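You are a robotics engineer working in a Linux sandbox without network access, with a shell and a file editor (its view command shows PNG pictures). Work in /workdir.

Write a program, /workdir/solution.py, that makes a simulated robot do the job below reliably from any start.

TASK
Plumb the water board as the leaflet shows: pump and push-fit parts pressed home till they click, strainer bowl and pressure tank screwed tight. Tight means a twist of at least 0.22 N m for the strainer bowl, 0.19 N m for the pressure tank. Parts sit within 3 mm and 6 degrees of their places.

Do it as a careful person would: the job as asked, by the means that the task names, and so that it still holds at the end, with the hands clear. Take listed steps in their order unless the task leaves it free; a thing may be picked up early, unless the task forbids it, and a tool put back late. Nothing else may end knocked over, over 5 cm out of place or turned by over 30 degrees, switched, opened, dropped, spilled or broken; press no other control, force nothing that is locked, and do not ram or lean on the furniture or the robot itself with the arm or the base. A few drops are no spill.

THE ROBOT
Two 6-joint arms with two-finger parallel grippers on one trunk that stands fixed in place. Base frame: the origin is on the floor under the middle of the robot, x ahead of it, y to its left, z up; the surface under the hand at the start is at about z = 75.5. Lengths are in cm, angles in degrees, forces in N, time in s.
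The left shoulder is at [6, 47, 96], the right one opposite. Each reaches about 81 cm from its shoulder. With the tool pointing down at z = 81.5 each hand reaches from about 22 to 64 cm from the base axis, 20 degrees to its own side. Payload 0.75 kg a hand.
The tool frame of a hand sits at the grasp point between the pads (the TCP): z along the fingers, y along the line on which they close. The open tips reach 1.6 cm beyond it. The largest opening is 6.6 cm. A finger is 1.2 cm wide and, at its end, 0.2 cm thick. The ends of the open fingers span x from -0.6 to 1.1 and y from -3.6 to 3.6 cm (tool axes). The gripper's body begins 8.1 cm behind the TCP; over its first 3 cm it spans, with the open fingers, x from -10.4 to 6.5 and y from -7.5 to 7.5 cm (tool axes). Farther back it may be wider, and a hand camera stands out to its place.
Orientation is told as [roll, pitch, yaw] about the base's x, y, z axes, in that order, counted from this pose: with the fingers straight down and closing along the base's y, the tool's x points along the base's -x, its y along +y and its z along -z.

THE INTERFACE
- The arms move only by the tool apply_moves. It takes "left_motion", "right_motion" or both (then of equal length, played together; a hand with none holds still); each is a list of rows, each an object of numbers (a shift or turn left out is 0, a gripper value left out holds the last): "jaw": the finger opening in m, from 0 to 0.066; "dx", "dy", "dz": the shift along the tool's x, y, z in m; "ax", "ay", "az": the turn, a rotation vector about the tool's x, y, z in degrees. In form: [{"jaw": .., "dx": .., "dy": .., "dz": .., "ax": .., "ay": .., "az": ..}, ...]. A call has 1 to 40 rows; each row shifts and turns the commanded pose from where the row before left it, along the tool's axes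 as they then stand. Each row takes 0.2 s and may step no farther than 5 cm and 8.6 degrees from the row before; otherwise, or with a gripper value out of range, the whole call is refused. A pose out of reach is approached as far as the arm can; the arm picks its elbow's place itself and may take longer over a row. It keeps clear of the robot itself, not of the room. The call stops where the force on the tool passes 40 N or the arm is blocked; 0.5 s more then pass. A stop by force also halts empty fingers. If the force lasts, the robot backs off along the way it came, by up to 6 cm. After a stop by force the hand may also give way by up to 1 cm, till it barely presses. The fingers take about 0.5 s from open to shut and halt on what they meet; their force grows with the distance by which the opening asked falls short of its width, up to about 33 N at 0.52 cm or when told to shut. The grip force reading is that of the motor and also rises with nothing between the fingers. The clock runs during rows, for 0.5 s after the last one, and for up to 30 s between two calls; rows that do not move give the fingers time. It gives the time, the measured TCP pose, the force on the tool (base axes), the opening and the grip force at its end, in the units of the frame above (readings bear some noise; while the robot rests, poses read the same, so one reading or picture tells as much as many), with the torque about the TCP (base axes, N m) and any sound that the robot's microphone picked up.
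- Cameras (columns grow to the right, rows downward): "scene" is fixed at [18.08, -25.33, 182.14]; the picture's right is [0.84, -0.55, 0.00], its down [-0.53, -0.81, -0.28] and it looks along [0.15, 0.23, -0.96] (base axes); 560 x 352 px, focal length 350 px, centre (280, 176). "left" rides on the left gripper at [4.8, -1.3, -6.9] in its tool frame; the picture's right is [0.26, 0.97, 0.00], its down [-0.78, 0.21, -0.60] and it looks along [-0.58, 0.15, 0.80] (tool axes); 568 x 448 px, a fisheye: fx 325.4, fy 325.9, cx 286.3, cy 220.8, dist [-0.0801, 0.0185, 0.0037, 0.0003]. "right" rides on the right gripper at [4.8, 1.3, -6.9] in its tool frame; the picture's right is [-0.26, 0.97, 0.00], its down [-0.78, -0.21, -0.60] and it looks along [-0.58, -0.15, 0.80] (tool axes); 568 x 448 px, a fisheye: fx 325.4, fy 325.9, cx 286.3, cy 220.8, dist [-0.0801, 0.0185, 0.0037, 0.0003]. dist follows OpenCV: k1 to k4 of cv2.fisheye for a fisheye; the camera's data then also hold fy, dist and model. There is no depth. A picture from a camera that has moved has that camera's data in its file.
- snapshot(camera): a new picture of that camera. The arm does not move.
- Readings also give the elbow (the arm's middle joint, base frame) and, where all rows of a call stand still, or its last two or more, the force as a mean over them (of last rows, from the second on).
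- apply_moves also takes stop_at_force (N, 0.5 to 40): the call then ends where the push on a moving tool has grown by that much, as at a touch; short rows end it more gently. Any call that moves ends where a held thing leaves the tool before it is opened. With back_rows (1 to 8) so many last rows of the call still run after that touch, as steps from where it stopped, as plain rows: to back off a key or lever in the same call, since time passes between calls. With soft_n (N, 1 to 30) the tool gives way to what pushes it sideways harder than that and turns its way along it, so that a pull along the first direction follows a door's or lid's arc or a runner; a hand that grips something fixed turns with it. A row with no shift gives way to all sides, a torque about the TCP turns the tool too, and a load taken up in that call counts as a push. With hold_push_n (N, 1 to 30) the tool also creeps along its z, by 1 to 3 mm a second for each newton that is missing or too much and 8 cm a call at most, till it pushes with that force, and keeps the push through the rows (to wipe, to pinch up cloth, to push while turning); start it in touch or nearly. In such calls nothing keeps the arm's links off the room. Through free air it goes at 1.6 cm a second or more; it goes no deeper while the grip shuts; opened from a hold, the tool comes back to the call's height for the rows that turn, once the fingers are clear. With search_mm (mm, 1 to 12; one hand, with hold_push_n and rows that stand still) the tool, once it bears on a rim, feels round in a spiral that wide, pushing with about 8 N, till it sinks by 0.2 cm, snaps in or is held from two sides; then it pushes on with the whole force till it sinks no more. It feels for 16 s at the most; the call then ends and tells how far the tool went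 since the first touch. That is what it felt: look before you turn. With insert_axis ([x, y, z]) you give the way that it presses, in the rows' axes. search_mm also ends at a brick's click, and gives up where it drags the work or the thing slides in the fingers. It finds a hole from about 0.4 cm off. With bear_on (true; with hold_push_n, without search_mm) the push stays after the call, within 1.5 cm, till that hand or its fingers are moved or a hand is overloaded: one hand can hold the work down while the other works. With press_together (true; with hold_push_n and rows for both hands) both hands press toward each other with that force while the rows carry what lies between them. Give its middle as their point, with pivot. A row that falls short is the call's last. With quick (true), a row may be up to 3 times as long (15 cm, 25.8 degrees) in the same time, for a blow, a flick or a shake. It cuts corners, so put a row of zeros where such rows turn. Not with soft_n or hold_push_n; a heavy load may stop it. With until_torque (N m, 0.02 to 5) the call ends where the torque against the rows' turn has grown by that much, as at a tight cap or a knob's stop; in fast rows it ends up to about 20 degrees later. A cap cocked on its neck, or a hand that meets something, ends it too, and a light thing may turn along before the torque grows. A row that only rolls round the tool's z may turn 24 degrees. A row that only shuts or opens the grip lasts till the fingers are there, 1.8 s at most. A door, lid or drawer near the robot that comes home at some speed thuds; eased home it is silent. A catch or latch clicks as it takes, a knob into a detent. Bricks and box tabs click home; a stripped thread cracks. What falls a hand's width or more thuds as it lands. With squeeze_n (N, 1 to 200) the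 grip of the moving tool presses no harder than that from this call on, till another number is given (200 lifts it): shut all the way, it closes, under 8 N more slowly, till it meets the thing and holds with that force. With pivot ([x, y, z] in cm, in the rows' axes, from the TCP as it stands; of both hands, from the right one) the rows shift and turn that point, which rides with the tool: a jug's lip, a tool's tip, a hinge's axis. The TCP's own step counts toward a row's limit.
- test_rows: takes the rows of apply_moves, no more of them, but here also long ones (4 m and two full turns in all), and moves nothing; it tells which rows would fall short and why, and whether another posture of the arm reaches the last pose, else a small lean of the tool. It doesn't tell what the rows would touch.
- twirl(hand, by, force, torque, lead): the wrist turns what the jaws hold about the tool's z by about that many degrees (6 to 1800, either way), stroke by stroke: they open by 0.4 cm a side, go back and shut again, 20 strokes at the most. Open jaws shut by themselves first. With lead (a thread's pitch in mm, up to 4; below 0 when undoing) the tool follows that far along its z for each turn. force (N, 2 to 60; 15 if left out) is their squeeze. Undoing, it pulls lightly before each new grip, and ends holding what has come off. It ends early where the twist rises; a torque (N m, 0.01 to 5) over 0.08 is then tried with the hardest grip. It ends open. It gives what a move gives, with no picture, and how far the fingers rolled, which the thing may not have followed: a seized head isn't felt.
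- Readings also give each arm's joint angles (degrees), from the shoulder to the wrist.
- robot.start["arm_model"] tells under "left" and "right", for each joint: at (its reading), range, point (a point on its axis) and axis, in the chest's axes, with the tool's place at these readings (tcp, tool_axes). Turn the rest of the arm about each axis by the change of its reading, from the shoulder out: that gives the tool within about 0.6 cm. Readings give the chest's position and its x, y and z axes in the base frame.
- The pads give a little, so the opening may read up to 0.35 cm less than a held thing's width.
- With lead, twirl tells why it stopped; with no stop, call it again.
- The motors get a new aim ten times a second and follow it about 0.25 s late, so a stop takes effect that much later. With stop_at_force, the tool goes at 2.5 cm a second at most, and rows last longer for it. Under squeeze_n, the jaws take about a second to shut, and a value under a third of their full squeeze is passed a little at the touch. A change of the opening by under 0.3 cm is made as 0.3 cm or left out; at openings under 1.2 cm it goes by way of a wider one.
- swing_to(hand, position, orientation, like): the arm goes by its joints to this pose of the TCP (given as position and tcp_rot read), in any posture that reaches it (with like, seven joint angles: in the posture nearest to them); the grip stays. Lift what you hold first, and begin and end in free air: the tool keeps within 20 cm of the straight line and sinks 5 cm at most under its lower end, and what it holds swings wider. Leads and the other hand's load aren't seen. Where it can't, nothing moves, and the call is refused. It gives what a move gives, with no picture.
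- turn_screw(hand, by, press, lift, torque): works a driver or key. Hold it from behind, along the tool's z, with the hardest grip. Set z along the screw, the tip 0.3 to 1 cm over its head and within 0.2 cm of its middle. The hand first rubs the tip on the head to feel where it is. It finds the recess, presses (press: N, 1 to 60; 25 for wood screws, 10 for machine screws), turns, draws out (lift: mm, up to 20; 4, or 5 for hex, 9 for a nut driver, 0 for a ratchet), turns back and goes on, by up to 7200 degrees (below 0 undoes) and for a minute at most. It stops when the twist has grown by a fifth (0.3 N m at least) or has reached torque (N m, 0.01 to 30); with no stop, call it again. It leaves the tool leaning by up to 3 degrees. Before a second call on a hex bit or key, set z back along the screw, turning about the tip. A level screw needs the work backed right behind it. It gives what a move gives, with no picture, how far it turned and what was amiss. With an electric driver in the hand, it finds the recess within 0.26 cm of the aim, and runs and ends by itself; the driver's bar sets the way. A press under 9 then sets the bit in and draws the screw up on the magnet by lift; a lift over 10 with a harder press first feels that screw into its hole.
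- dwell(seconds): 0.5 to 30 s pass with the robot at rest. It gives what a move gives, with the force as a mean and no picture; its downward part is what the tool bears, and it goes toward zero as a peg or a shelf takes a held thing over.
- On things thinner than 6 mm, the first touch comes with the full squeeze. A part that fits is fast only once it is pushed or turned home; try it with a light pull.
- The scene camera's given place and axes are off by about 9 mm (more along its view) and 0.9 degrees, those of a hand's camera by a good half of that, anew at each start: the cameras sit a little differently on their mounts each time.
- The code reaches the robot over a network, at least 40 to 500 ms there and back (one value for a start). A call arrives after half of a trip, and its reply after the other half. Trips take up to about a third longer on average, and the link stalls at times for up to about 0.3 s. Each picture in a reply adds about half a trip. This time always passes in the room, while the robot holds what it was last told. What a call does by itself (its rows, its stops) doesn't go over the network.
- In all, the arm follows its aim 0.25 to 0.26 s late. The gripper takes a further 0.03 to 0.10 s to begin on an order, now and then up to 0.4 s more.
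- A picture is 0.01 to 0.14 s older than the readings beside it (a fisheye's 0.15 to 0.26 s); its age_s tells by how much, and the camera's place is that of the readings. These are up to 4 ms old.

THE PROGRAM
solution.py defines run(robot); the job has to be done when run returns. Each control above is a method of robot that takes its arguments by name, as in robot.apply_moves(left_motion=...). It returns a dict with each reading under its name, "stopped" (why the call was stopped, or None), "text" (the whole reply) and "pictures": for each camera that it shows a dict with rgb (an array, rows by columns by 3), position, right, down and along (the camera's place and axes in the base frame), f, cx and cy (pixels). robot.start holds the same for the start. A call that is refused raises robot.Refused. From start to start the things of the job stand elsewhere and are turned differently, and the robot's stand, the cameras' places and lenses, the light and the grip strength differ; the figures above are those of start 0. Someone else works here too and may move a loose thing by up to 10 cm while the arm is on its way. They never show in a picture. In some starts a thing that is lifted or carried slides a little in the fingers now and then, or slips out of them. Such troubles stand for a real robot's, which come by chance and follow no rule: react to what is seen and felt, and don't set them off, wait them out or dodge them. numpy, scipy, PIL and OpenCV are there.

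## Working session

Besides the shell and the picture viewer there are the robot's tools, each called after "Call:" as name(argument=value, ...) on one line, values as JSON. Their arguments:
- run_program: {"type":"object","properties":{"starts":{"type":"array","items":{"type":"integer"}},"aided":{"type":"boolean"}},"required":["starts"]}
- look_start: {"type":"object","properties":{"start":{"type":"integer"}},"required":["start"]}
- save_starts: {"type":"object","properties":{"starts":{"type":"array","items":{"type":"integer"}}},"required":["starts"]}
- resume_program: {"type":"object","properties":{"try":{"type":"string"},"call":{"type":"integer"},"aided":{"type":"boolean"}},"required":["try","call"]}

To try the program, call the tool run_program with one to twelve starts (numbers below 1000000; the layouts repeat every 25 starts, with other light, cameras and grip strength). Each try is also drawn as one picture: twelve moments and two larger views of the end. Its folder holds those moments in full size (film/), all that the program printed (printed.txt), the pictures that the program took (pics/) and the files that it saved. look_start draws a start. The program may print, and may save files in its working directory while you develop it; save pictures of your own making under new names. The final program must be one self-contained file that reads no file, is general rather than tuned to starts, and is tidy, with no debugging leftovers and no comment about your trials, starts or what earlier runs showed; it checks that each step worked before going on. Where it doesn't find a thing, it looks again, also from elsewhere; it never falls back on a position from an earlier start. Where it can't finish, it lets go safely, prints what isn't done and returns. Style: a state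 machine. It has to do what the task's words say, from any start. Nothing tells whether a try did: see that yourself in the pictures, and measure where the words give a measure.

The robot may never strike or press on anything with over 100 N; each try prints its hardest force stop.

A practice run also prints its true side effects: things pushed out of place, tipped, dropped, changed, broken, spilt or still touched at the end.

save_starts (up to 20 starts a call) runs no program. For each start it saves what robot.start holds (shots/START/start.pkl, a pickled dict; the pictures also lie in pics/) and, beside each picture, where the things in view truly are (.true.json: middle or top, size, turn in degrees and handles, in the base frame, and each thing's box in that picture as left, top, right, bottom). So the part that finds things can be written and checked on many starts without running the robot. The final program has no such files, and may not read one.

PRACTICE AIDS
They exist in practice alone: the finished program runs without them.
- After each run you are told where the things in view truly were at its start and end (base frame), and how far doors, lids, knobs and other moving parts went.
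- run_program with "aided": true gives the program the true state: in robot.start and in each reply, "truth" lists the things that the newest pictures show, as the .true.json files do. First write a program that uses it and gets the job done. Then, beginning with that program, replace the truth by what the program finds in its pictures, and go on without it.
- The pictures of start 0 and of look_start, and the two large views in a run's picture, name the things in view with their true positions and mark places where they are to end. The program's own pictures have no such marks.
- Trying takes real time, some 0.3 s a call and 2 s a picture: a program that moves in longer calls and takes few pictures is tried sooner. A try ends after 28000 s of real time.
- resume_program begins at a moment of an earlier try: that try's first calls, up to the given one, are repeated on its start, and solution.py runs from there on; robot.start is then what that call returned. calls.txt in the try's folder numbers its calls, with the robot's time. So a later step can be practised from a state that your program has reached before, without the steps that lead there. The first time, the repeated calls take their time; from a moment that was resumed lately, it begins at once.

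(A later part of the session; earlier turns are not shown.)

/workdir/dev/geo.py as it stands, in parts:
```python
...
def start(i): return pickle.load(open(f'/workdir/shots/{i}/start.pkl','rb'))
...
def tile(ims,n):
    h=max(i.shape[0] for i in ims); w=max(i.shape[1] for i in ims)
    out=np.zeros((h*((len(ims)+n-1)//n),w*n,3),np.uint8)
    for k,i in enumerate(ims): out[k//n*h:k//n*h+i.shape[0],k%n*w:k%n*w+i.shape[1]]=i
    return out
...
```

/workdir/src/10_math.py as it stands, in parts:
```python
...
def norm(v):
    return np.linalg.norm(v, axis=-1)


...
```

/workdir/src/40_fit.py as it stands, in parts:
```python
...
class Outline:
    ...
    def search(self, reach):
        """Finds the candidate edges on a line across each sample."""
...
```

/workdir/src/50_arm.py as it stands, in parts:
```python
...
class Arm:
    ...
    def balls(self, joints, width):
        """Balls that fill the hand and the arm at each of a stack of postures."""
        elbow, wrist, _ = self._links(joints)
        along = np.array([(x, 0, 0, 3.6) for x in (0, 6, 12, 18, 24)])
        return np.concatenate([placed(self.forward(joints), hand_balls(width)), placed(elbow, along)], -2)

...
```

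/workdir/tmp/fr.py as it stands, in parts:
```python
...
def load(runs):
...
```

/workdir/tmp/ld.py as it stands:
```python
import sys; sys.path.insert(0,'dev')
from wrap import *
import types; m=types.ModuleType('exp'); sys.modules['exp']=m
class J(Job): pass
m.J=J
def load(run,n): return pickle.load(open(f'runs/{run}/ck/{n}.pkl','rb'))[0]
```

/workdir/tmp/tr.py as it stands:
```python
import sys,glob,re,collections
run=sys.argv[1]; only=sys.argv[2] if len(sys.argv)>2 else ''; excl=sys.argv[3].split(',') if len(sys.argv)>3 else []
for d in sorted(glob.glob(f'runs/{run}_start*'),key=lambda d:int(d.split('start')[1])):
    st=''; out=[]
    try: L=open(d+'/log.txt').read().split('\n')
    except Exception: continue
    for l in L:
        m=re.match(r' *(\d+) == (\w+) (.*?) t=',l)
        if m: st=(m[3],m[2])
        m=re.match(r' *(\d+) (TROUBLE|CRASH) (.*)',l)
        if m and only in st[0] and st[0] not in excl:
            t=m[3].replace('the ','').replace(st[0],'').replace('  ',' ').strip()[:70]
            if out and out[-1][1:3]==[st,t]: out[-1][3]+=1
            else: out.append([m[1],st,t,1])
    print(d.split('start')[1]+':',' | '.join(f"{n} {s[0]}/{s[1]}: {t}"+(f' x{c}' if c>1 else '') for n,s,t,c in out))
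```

View /workdir/tmp/a.png

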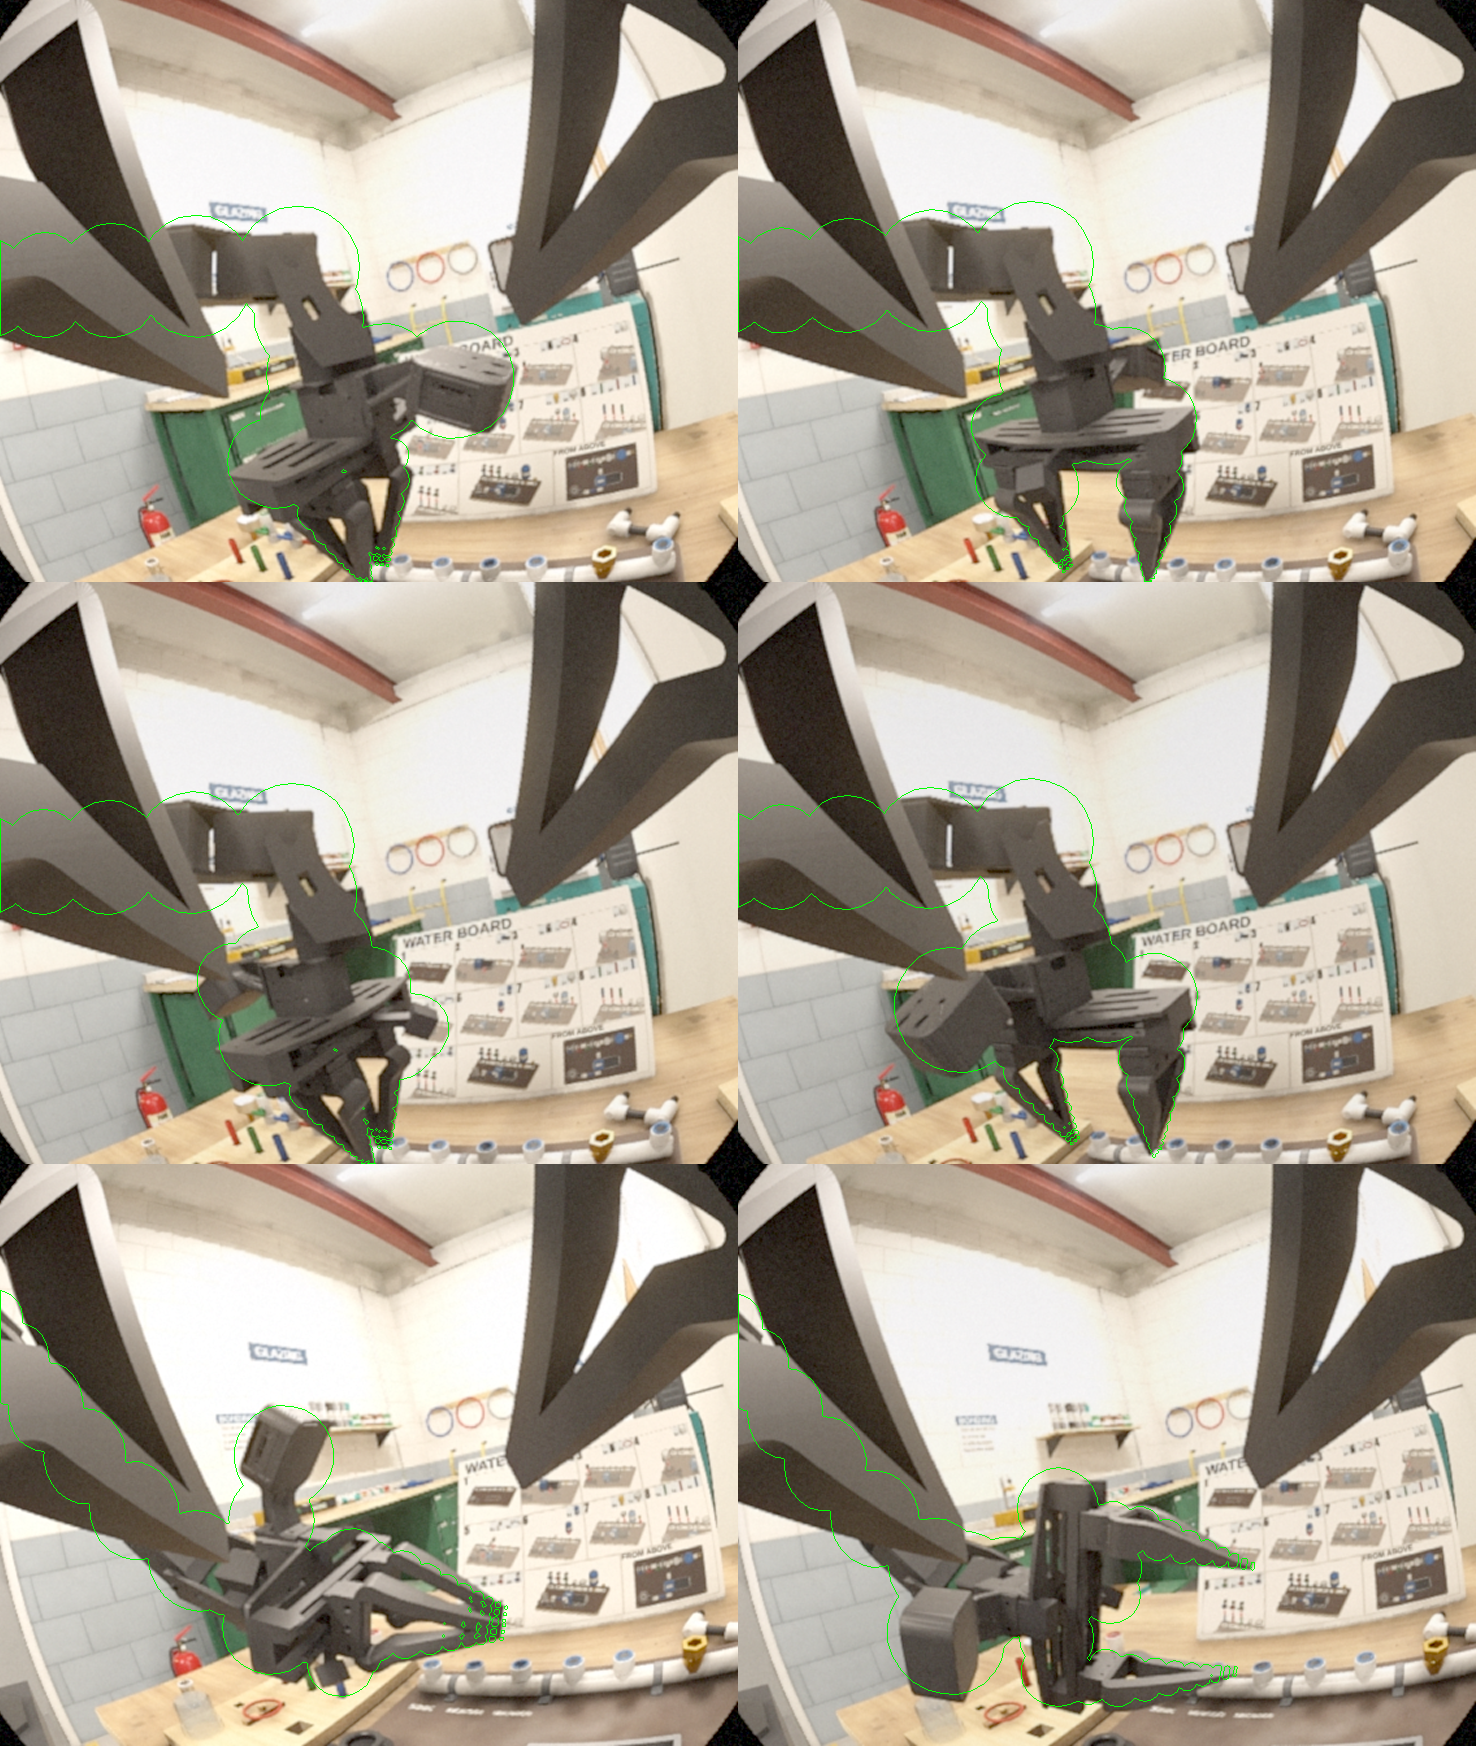

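```bash
cd /workdir && cat > tmp/bd.py <<'E'
import sys,re; sys.path.insert(0,'dev')
from S import *
r=pickle.load(open('/workdir/runs/035_start20/body.pkl','rb')); st=start(20); A={h:Arm(h,st) for h in ('left','right')}
rows=[]
for s,q,t in r:
    if 'its end' in t: continue
    B=A[s].balls(q,OPEN); d=norm(B[:,:2])-B[:,3]; k=d.argmin(); hit='body' in t
    m=re.search(r'short by ([\d.]+)',t)
    rows.append((d[k],hit,B[k],m and m[1],B))
rows.sort(key=lambda x:x[0])
print('hits');  [print(f'{d:.1f}',b,m) for d,h,b,m,_ in rows if h]
print('free');  [print(f'{d:.1f}',b) for d,h,b,m,_ in [x for x in rows if not x[1]][:12]]
E
python3 tmp/bd.py
```

```text
hits
5.3 [ 9.1  -0.13 92.52  3.8 ] 7.2
6.0 [ 4.91  7.58 77.68  3.  ] 14.7
6.3 [ 9.94  0.36 94.72  3.6 ] 4.2
6.4 [ 5.45  8.64 88.58  3.8 ] 8.1
7.6 [ 9.25 -5.13 87.9   3.  ] 7.0
7.9 [11.57 -1.46 90.05  3.8 ] 7.1
8.0 [11.47  2.01 94.03  3.6 ] 10.3
8.3 [ 11.37  -3.34 100.59   3.6 ] 4.4
8.8 [12.38 -1.3  97.84  3.6 ] 0.3
8.9 [ 9.35 -8.59 88.51  3.8 ] 3.9
8.9 [ 9.57  5.44 85.96  2.1 ] 7.6
9.1 [12.68 -2.18 81.15  3.8 ] 16.4
9.3 [ 12.29   3.9  103.56   3.6 ] 8.6
10.0 [ 13.1    3.54 100.08   3.6 ] 8.4
10.2 [13.24  4.45 79.95  3.8 ] 6.5
10.6 [13.02  0.69 93.38  2.4 ] 1.1
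10.9 [ 4.21 13.22 82.54  3.  ] 9.2
11.0 [14.65  1.93 91.44  3.8 ] 1.3
11.1 [13.14 -1.68 90.71  2.1 ] 7.3
11.8 [15.42  0.83 97.48  3.6 ] 3.7
12.6 [15.55  1.41 73.3   3.  ] 8.5
12.7 [12.66  1.77 81.07  0.1 ] 8.1
13.2 [14.21  1.92 91.31  1.15] 3.6
13.2 [ 11.6  -11.35  91.29   3.  ] 5.1
13.7 [13.27 -3.73 81.71  0.1 ] 6.7
14.5 [14.55 -8.56 80.22  2.4 ] 8.3
14.5 [14.28  3.01 81.37  0.1 ] 6.2
14.5 [15.91  5.76 91.42  2.4 ] 3.6
14.8 [16.85  7.9  89.74  3.8 ] 4.1
15.1 [14.45  4.6  83.77  0.1 ] 3.9
15.4 [17.34  3.95 88.34  2.4 ] 1.5
16.5 [16.22  6.96 87.6   1.15] 2.0
17.0 [ 19.28  -7.26 101.21   3.6 ] 7.0
17.4 [14.95 13.81 86.45  3.  ] 3.0
17.8 [ 14.45 -10.49  82.24   0.1 ] 4.9
17.9 [14.33 16.3  92.37  3.8 ] 5.9
20.1 [ 16.87 -11.07  80.7    0.1 ] 3.4
free
5.5 [ 7.81 -1.07 98.6   2.4 ]
6.1 [  9.37  -2.39 111.84   3.6 ]
6.2 [  6.92  -7.23 107.83   3.8 ]
6.3 [  8.41   5.56 114.37   3.8 ]
6.6 [  9.58   4.16 108.8    3.8 ]
6.8 [  8.69  -6.1  109.62   3.8 ]
7.3 [  9.67   0.2  104.33   2.4 ]
7.5 [  8.91  -6.93 123.12   3.8 ]
7.6 [ 11.23  -0.12 100.1    3.6 ]
7.6 [ 11.14   1.45 112.92   3.6 ]
7.6 [  9.84  -2.02 103.44   2.4 ]
7.8 [ 11.29   2.53 115.5    3.8 ]
```

```bash
cd /workdir && cat >> tmp/bd.py <<'E'
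print('----')
best=[]
H=np.array([x[1] for x in rows]); BB=np.array([x[4] for x in rows])
for a in np.arange(6,24,1.):
  for b in np.arange(6,24,1.):
    for zt in np.arange(76,100,2.):
        d=(norm(np.maximum(np.abs(BB[...,:3]-(0,0,0))-(a,b,zt),0))-BB[...,3]).min(1)
        for m in (0,2,4,6,8): best.append((int(((d<m+.01)!=H).sum()),int((H&(d>=m+.01)).sum()),a,b,zt,m))
best.sort(); print(best[:15],len(H))
E
python3 tmp/bd.py | tail -1
```

```text
[(8, 3, np.float64(12.0), np.float64(13.0), np.float64(78.0), 6), (8, 3, np.float64(12.0), np.float64(14.0), np.float64(78.0), 6), (9, 2, np.float64(13.0), np.float64(12.0), np.float64(78.0), 6), (9, 2, np.float64(13.0), np.float64(13.0), np.float64(78.0), 6), (9, 2, np.float64(14.0), np.float64(12.0), np.float64(80.0), 4), (9, 2, np.float64(14.0), np.float64(13.0), np.float64(80.0), 4), (9, 2, np.float64(14.0), np.float64(14.0), np.float64(80.0), 4), (9, 2, np.float64(15.0), np.float64(12.0), np.float64(82.0), 2), (9, 2, np.float64(15.0), np.float64(13.0), np.float64(82.0), 2), (9, 2, np.float64(15.0), np.float64(14.0), np.float64(82.0), 2), (9, 3, np.float64(12.0), np.float64(12.0), np.float64(76.0), 8), (9, 3, np.float64(12.0), np.float64(13.0), np.float64(76.0), 8), (9, 3, np.float64(12.0), np.float64(15.0), np.float64(78.0), 6), (9, 3, np.float64(12.0), np.float64(16.0), np.float64(78.0), 6), (9, 3, np.float64(12.0), np.float64(17.0), np.float64(78.0), 6)] 192
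```

View /workdir/runs/035_start20/film/05_67s.png

```text
The path /workdir/runs/035_start20/film/05_67s.png does not exist. Please provide a valid path.
```

```bash
cd /workdir && python3 - <<'E'
import sys,glob; sys.path.insert(0,'dev')
from geo import *
f=sorted(glob.glob('runs/035_start20/film/*'))
a=cv2.imread(f[3]); b=cv2.imread('runs/035_start20/pics/000_scene.png'); print(a.shape)
cv2.imwrite('tmp/a.png',tile([a,b],2))
E
cat src/62_find.py
```

```text
(400, 640, 3)
# ---------------------------------------------------------------- finding things

CELL, CORNER, CELLS = 0.6, np.array([18.0, -78.0, TABLE + 0.2]), (120, 260, 16)


def resting_poses(part):
    """The ways in which a part can rest on a level surface, with its middle over the origin."""
    points, tilts = part.shape.edges(part.shape.middle + 1000 * Y)[0] - part.shape.middle, np.arange(-2, 183, 2)
    poses = []
    for spin in np.arange(0, 360 / part.folds, 90) if part.folds else [0]:
        turns = turn(Y, tilts) @ turn(Z, spin)
        heights = -carry(turns, points)[..., 2].min(1)
        for k in range(1, len(tilts) - 1):
            stable = heights[k] <= heights[max(k - 5, 0):k + 6].min()
            if stable and (spin == 0 or 0 < tilts[k] < 180) and not (part.two_ended and tilts[k] > 170):
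                poses.append((heights[k], shift(0, 0, heights[k]) @ turns[k] @ shift(-part.shape.middle)))
    lowest = min(height for height, _ in poses)
    return [rest for k, (height, rest) in enumerate(poses) if k == 0 or height < 1.5 * lowest]


def swatches(body, count=40):
    """Points spread just under a body's upper surface, and their colours."""
    spots = np.c_[grid(*2 * [np.linspace(-1, 1, 41) * body.shape.reach]), np.zeros(41 * 41)]
    found = []
    for way in [Z] + [unit(Z + side) for side in (X, Y, -X, -Y)]:
        eye = body.middle + 100 * way
        rays = unit(carry(frame(way, X + Y, body.middle), spots) - eye)
        depth, colour, _, index = cast([body], eye, rays)
        found.append(np.c_[eye + rays[index == 0] * (depth[index == 0, None] + 0.3), colour[index == 0]])
    found = np.vstack(found)
    return np.hsplit(found[np.random.default_rng(0).choice(len(found), count)], 2)


def alike(tones, wanted, paler=1.0, richer=1.0):
    """How much each tone is like the wanted one, or a paler or richer shade of it, from 0 to 1."""
    hues, hue = tones[..., 1:], wanted[..., 1:]
    miss = hues - hue * np.clip(dot(hues, hue) / (dot(hue, hue) + 1e-6), paler, richer)[..., None]
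    spread = 0.14 + 0.15 * norm(hue - tone(WOOD)[1:])
    return np.exp(-0.5 * (dot(miss, miss) / spread ** 2 + ((tones[..., 0] - wanted[..., 0]) / 0.45) ** 2))


class Survey:
    """A set of views, searched for things that aren't among the known bodies."""

    def __init__(self, views, known):
        self.views, self.known, self.volumes = views, known, {}

    def evidence(self):
        """For each view: its tones, how unexplained they are, the cells that it sees and their pixels."""
        centres, evidence = CORNER + CELL * np.indices(CELLS).reshape(3, -1).T, []
        for view in self.views:
            columns, rows = view.size // 3
            pixels = grid(np.arange(rows), np.arange(columns))[:, ::-1] * 3 + 1
            rays = view.rays(pixels)
            depth, colour, trust, index = cast([*self.known, *view.hand], view.position, rays)
            tones = tone(cv2.resize(view.rgb[:3 * rows, :3 * columns], (columns, rows), interpolation=cv2.INTER_AREA))
            tones, level = tones.reshape(-1, 3), (view.on_level(pixels, TABLE) - CORNER) / CELL
            wood = (index < 0) & ((level > 0) & (level < CELLS))[:, :2].all(1) & (norm(tones - tone(WOOD)) < 0.7)
            if wood.sum() > 100:
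                tones = tones - np.median(tones[wood], 0) + tone(WOOD)
            at = view.project(centres)
            cells = np.flatnonzero(view.shows(at))
            at = (at[cells] // 3).astype(np.int32) @ np.array([1, columns], np.int32)
            free = norm(centres[cells] - view.position) < depth[at] + 0.5
            evidence.append((tones, 1 - alike(tones, tone(colour)), cells[free].astype(np.int32), at[free]))
        return evidence

    def volume(self, colour):
        """For each cell, how well the views agree that something new of this colour stands out there."""
        if colour not in self.volumes:
            total, count = np.zeros(np.prod(CELLS), np.float32), np.full(np.prod(CELLS), 0.5, np.float32)
            for tones, new, cells, at in self.evidence:
                total[cells] += (alike(tones, tone(colour), 0.7, 1.5) * new)[at]
                count[cells] += 1
            agreed = (total / count).reshape(CELLS)
            self.volumes[colour] = (agreed - cv2.blur(agreed, (25, 25))).ravel()
        return self.volumes[colour]

    def guesses(self, part, count):
        """The poses at rest at which the part's colours agree best with the views."""
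        places = np.indices(CELLS[:2]).reshape(2, -1).T
        places = places[(np.abs(CORNER[:2] + CELL * places - self.known[0].position[:2] - (7, 0)) < (27, 60)).all(1)]
        spots = np.c_[CORNER[:2] + CELL * places, np.full(len(places), TABLE + 0.5)]
        levels = np.full(len(places), TABLE)
        for body in self.known:
            if body.name in ('board', 'rack', 'holder'):
                levels[body.distance(spots, 1.0) < 0] = body.position[2]
        strides = np.array([CELLS[1] * CELLS[2], CELLS[2], 1])
        starts = places @ strides[:2] + np.round((levels - TABLE) / CELL).astype(int)
        chosen = []
        for rest in resting_poses(part):
            points, colours = swatches(Body('guess', part.shape, rest))
            low = points[:, 2] < 7
            volumes = [self.volume(tuple(colour)) for colour in colours[low]]
            weights = np.minimum(norm(tone(colours[low]) - tone(WOOD)), 1) ** 2
            found, yaws = [], np.arange(0, 360, 15) if part.folds or abs(rest[2, 2]) < 0.99 else [0]
            for yaw in yaws:
                jumps = np.maximum(np.round((carry(turn(Z, yaw), points[low]) - 0.2 * Z) / CELL), (-99, -99, 0)).astype(int)
                scores = np.average([volume.take(starts + jump, mode='clip')
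                                     for volume, jump in zip(volumes, jumps @ strides)], 0, weights)
                for _ in range(3 if len(yaws) > 1 else 20):
                    best = scores.argmax()
                    found.append((scores[best], shift(*spots[best, :2], levels[best]) @ turn(Z, yaw) @ rest))
                    scores[norm(spots - spots[best]) < 2] = -1
            chosen += [item for item in sorted(found, key=lambda item: -item[0])[:24] if self.is_free(part, item[1])]
        best = max([score for score, _ in chosen], default=0)
        judged = [self.glance(part, guess, score / best) for score, guess in chosen if score > 0.25 * best]
        chosen = []
        for _, guess in sorted(judged, key=lambda item: -item[0]):
            if len(chosen) < count and all(unlikeness(part, guess, other) > 0.3 * part.shape.reach for other in chosen):
                chosen.append(guess)
        return chosen

    def is_free(self, part, guess):
        marks = carry(guess, part.shape.marks)
        return all(np.mean(body.distance(marks, 0.0) < -0.4) < 0.1 for body in self.known)

    def glance(self, part, guess, colours):
        """A quick rating of a guess by its edges, and the guess shifted to where they agree best."""
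        part.pose = guess
        poses = translations(grid(steps(0.6, 0.2), steps(0.6, 0.2), [0])) @ guess
        scores = sum((best_pose(view, part, [], poses, 2.5, 50) for view in self.showing(part)[:3]), np.zeros(len(poses)))
        return scores.max() / 3 + 0.2 * colours, poses[scores.argmax()]

    def showing(self, body):
        """The views that show the body past the fingers, the nearest first."""
        marks, shown = carry(body.pose, body.shape.marks[:12]), []
        for view in sorted(self.views, key=lambda view: norm(view.position - body.middle)):
            inside = view.shows(view.project(marks))
            if len(shown) < 8 and inside.mean() > 0.3:
                clear = cast(view.hand, view.position, unit(marks - view.position))[0] > norm(marks - view.position)
                shown += [view] * bool((inside & clear).mean() > 0.4)
        return shown

    def nearest(self, body, count):
        """The views that show most of the body's edges."""
        return sorted(self.showing(body), key=lambda view: -Outline(view, body, self.known).weights.sum())[:count]

    def check(self, body, guess, doubt):
        """Fits the body from the guess on; tells the share of its edges that were found."""
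        body.pose = guess
        views = [copy.copy(view) for view in self.nearest(body, 4)]
        fit = Fit(views, [body], {body: doubt} | dict.fromkeys(views, CAMERA), self.known, spreads=(8, 4, 2.5, 1.5))
        share, count = fit.support()
        return share * count / (count + 5), body.pose

    def find_stand(self, stand, around):
        """Searches the neighbourhood of a pose for one of the big things that stay on the table."""
        stand.pose = around
        poses = np.concatenate([translations(grid(steps(12, 0.8), steps(12, 0.8), [0])) @ around @ turn(Z, yaw)
                                for yaw in steps(20, 4)])
        scores, found = sum(best_pose(view, stand, self.known, poses, 6, 100) for view in self.nearest(stand, 3)), []
        for _ in range(3):
            guess = poses[np.argmax(scores)]
            scores = scores * (norm(poses[:, :3, 3] - guess[:3, 3]) > 2)
            found.append(self.check(stand, guess, stiffness((0.05, 0.05, 4), (1, 1, 0.05))))
        share, stand.pose = max(found, key=lambda item: item[0])
        return share

    def find_at_home(self, part, home):
        """Tells whether the part is where its stand keeps it."""
        share, _ = self.check(part, home, stiffness((0.3, 0.3, 10), 0.3))
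        part.pose, part.leans = levelled(part, home), False
        return share > part.faint

    def find_part(self, part):
        """Tries the part wherever its colours show; tells the share of its edges at the best place."""
        found = [(*self.check(part, guess, stiffness((5, 5, 12), (0.8, 0.8, 0.3))), guess) for guess in self.guesses(part, 4)]
        share, leaning, guess = max(found, key=lambda item: item[0], default=(0, None, None))
        if leaning is None:
            part.pose = None
            return 0
        upright = swing(carry(leaning, part.shape.middle), leaning[:3, :3] @ guess[2, :3], Z) @ leaning
        part.leans = self.check(part, upright, stiffness((0.2, 0.2, 12), (0.8, 0.8, 0.3)))[0] < share - 0.06
        part.pose = leaning if part.leans else levelled(part, guess)
        return share


def levelled(part, rest):
    """The part's pose, brought to the height that it has when it rests on its support."""
    return shift(0, 0, carry(rest, part.shape.middle)[2] - part.middle[2]) @ part.pose


def unlikeness(part, a, b):
    """How far the part's ends lie apart between two poses, apart from turns that don't show."""
    ends = part.shape.middle + part.shape.reach * np.array([Z, -Z, X * (part.folds == 1), Y * (part.folds == 1)])
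    gap = norm(carry(a, ends) - carry(b, ends)).max()
    return max(gap, part.shape.reach * norm(np.cross(a[:3, 1], b[:3, 1]))) if part.folds == 2 else gap


def homes(part, rack, holder):
    """The poses in which the two stands keep a part."""
    colour = part.name.split()[0]
    places = {'ring': (rack, -4.5, 0.5, 0.8, 0), 'bowl': (rack, -11.5, 4, 0, 0), 'tank': (holder, 4, -4, -1, 0),
              'long link': (holder, -6, 0, -1.7, 0), 'short link': (holder, 3.25, 4.5, -1.7, 90),
              f'{colour} riser': (rack, 3.5, {'blue': -5.2, 'red': 5.2}.get(colour, 0), -1.8, 0),
              f'{colour} valve': (rack, 11.5, {'red': -5.2, 'green': 5.2}.get(colour, 0), 0, 0)}
    if part.name not in places:
        return []
    stand, x, y, z, yaw = places[part.name]
    return [stand.pose @ shift(x, y, z) @ turn(Z, yaw)]
```

View /workdir/tmp/a.png

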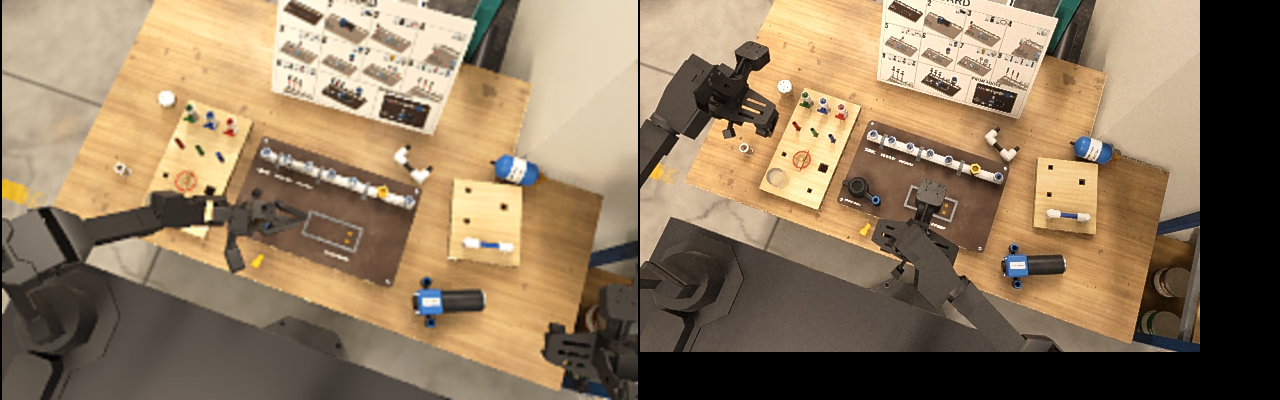

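```bash
cd /workdir && cat >> tmp/bd.py <<'E'
for a in (13,15,17):
  for zt in (80,82,85,88):
    d=(norm(np.maximum(BB[...,[0,2]]-(a,zt),0))-BB[...,3]).min(1)
    print(a,zt,[(m,int((H&(d>=m)).sum()),int((~H&(d<m)).sum())) for m in (1,2,3,4,6)])
E
python3 tmp/bd.py | tail -12; python3 tmp/tr.py 034 | grep -v ring | cut -c1-150 | head -70; cat tmp/p2.py
```

```text
13 80 [(1, 25, 2), (2, 16, 3), (3, 10, 3), (4, 5, 6), (6, 0, 12)]
13 82 [(1, 17, 2), (2, 7, 6), (3, 5, 8), (4, 2, 11), (6, 0, 27)]
13 85 [(1, 12, 6), (2, 5, 9), (3, 3, 16), (4, 0, 27), (6, 0, 49)]
13 88 [(1, 8, 14), (2, 3, 21), (3, 1, 33), (4, 0, 42), (6, 0, 64)]
15 80 [(1, 14, 3), (2, 12, 3), (3, 3, 4), (4, 2, 11), (6, 0, 23)]
15 82 [(1, 7, 3), (2, 2, 8), (3, 0, 11), (4, 0, 20), (6, 0, 36)]
15 85 [(1, 3, 11), (2, 0, 19), (3, 0, 28), (4, 0, 39), (6, 0, 57)]
15 88 [(1, 1, 25), (2, 0, 39), (3, 0, 48), (4, 0, 57), (6, 0, 80)]
17 80 [(1, 11, 4), (2, 4, 4), (3, 1, 11), (4, 0, 19), (6, 0, 28)]
17 82 [(1, 3, 6), (2, 0, 15), (3, 0, 21), (4, 0, 25), (6, 0, 43)]
17 85 [(1, 0, 18), (2, 0, 30), (3, 0, 38), (4, 0, 52), (6, 0, 68)]
17 88 [(1, 0, 38), (2, 0, 51), (3, 0, 59), (4, 0, 69), (6, 0, 87)]
from ld import *
import glob
PARTS=make_parts()
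def tru(s):
    T={}
    for c in ('scene','left','right'):
        for t in json.load(open(glob.glob(f'shots/{s}/pics/*{c}.true.json')[0]))['things']: T[(t['name'],tuple(t['centre']))]=t
    return list(T.values())
def snap(job):
    for p in job.parts:
        if p.pose is None or p.leans: continue
        low=carry(p.pose,p.shape.edges(p.shape.middle+1000*Y)[0])[:,2].min()
        levels=np.array([74,76.2,77.0,74.5,74.4,75.2] if abs(p.pose[2,2])>.9 and ('link' in p.name or 'riser' in p.name or p.name in('ring','tank')) else [74,76.2])
        if p.name=='ring': levels=np.array([77.0])
        p.pose=shift(0,0,levels[np.abs(levels-low).argmin()]-low)@p.pose
def scene(s):
    f=sorted(g for g in glob.glob(f'runs/*_start{s}/ck/42.pkl') if int(g[5:8])>=33)
    if f:
        job=pickle.load(open(f[-1],'rb'))[0]
    elif s<12:
        rig,e,V,T=pickle.load(open(f'tmp/sv{s}.pkl','rb')); b=e.board; F=pickle.load(open(f'tmp/fd{s}.pkl','rb'))
        job=J.__new__(J); job.rig,job.eyes,job.board,job.planner,job.parts=rig,e,b,Planner(rig,b),make_parts()
        for p in job.parts: p.pose=F.get(p.name)
        rig.bodies=[b,Body('wall',wall_shape(),b.pose),Body('rack',rack_shape(),F['rack']),Body('holder',holder_shape(),F['holder']),Body('leaflet',leaflet_shape(),F['leaflet'])]+job.parts
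        for a in rig.arms: a.joints=HOME.copy()
    else: return None
    job.rig.bodies[1].shape=wall_shape()
    for p,q in zip(job.parts,PARTS):
        for a,v in q.__dict__.items():
            if a not in('pose','fitted','leans','threaded','setbacks'): setattr(p,a,v)
        p.grips=q.grips
    snap(job)
    return job
def views_of(job,d):
    out=[]
    for f in sorted(glob.glob(d+'/pics/*.png'))[3:]:
        side=f[:-4].split('_')[-1]; c=json.load(open(f[:-3]+'json')); c['rgb']=cv2.imread(f)[...,::-1].copy()
        v=View(c); arm=getattr(job.rig,side); v.arm=arm; v.joints=arm.nominal_joints(v.pose@inverse(arm.stated_mount)); v.width=6.6; v.beside=[]; Eyes.place(v); out.append(v)
    return out
if __name__=='__main__':
  for s in eval(sys.argv[1]):
    job=scene(s)
    if job is None: continue
    rig,e,pl=job.rig,job.eyes,job.planner; out=[]; t=time.process_time()
    for p in job.parts:
        try:
            if p.pose is None: raise Trouble
            arm,g,h=pl.pick_for(p); c=pl.pick_costs(arm,p,Grips(p,g[None],[h]))[0]; w=pl.way_on(arm,p,g,h,pl.seat_costs(p))
            gap=rig.gaps(arm.balls(arm.solve(p.pose@g),min(h.diameter+h.play,OPEN)),[p])
            o=f"{p.name[:7]}:{arm.side[0]}{'*' if h.play<1 else ''}{'FPS'[h.use]} d{h.diameter:.1f} {c:.0f}/{angle((p.pose@g)[:3,2],-Z):.0f} g{gap:.2f} {w.kind}{w.cost:.0f}"
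            if w.kind=='fix':
                o+=f'/{angle(g[:3,2],-Z):.0f}'
                if w.cost+c<12: o=None
            if w.kind=='pass': o+=f'/{angle(p.grips.poses[w.index][:3,2],-Z):.0f}'
            if w.kind=='lay': o+=f'@{carry(inverse(e.board.pose),w.place[:3,3])[:2].round()}t{angle(w.place[:3,2],Z):.0f}'
            if o: out.append(o)
        except Trouble as x: out.append(f'{p.name} FAIL')
        p.pose=e.board.pose@p.seat
    print(s,e.board.position[:2].round(),'t%.0f'%(time.process_time()-t),' | '.join(out),flush=True)
```

```bash
cd /workdir && wc -l src/* dev/* && cat src/00_head* src/05_trace* src/10_math* src/20_solids* src/30_parts*
```

```text
     22 src/00_head.py
      2 src/05_trace.py
    121 src/10_math.py
    201 src/20_solids.py
    151 src/30_parts.py
    137 src/35_jobs.py
    204 src/40_fit.py
    186 src/50_arm.py
    221 src/55_rig.py
    207 src/60_eyes.py
    202 src/62_find.py
    262 src/65_plan.py
    470 src/70_job.py
      0 dev/P.json
     22 dev/S.py
      0 dev/__pycache__
      3 dev/build.py
     43 dev/dims.py
     11 dev/ed.py
     17 dev/exp.py
     36 dev/exp1.py
     17 dev/exp2.py
     43 dev/exp3.py
     34 dev/geo.py
     63 dev/lib0.py
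    100 dev/models.py
     22 dev/tru.py
     83 dev/wrap.py
   2880 totalwc: dev/__pycache__: Is a directory
```

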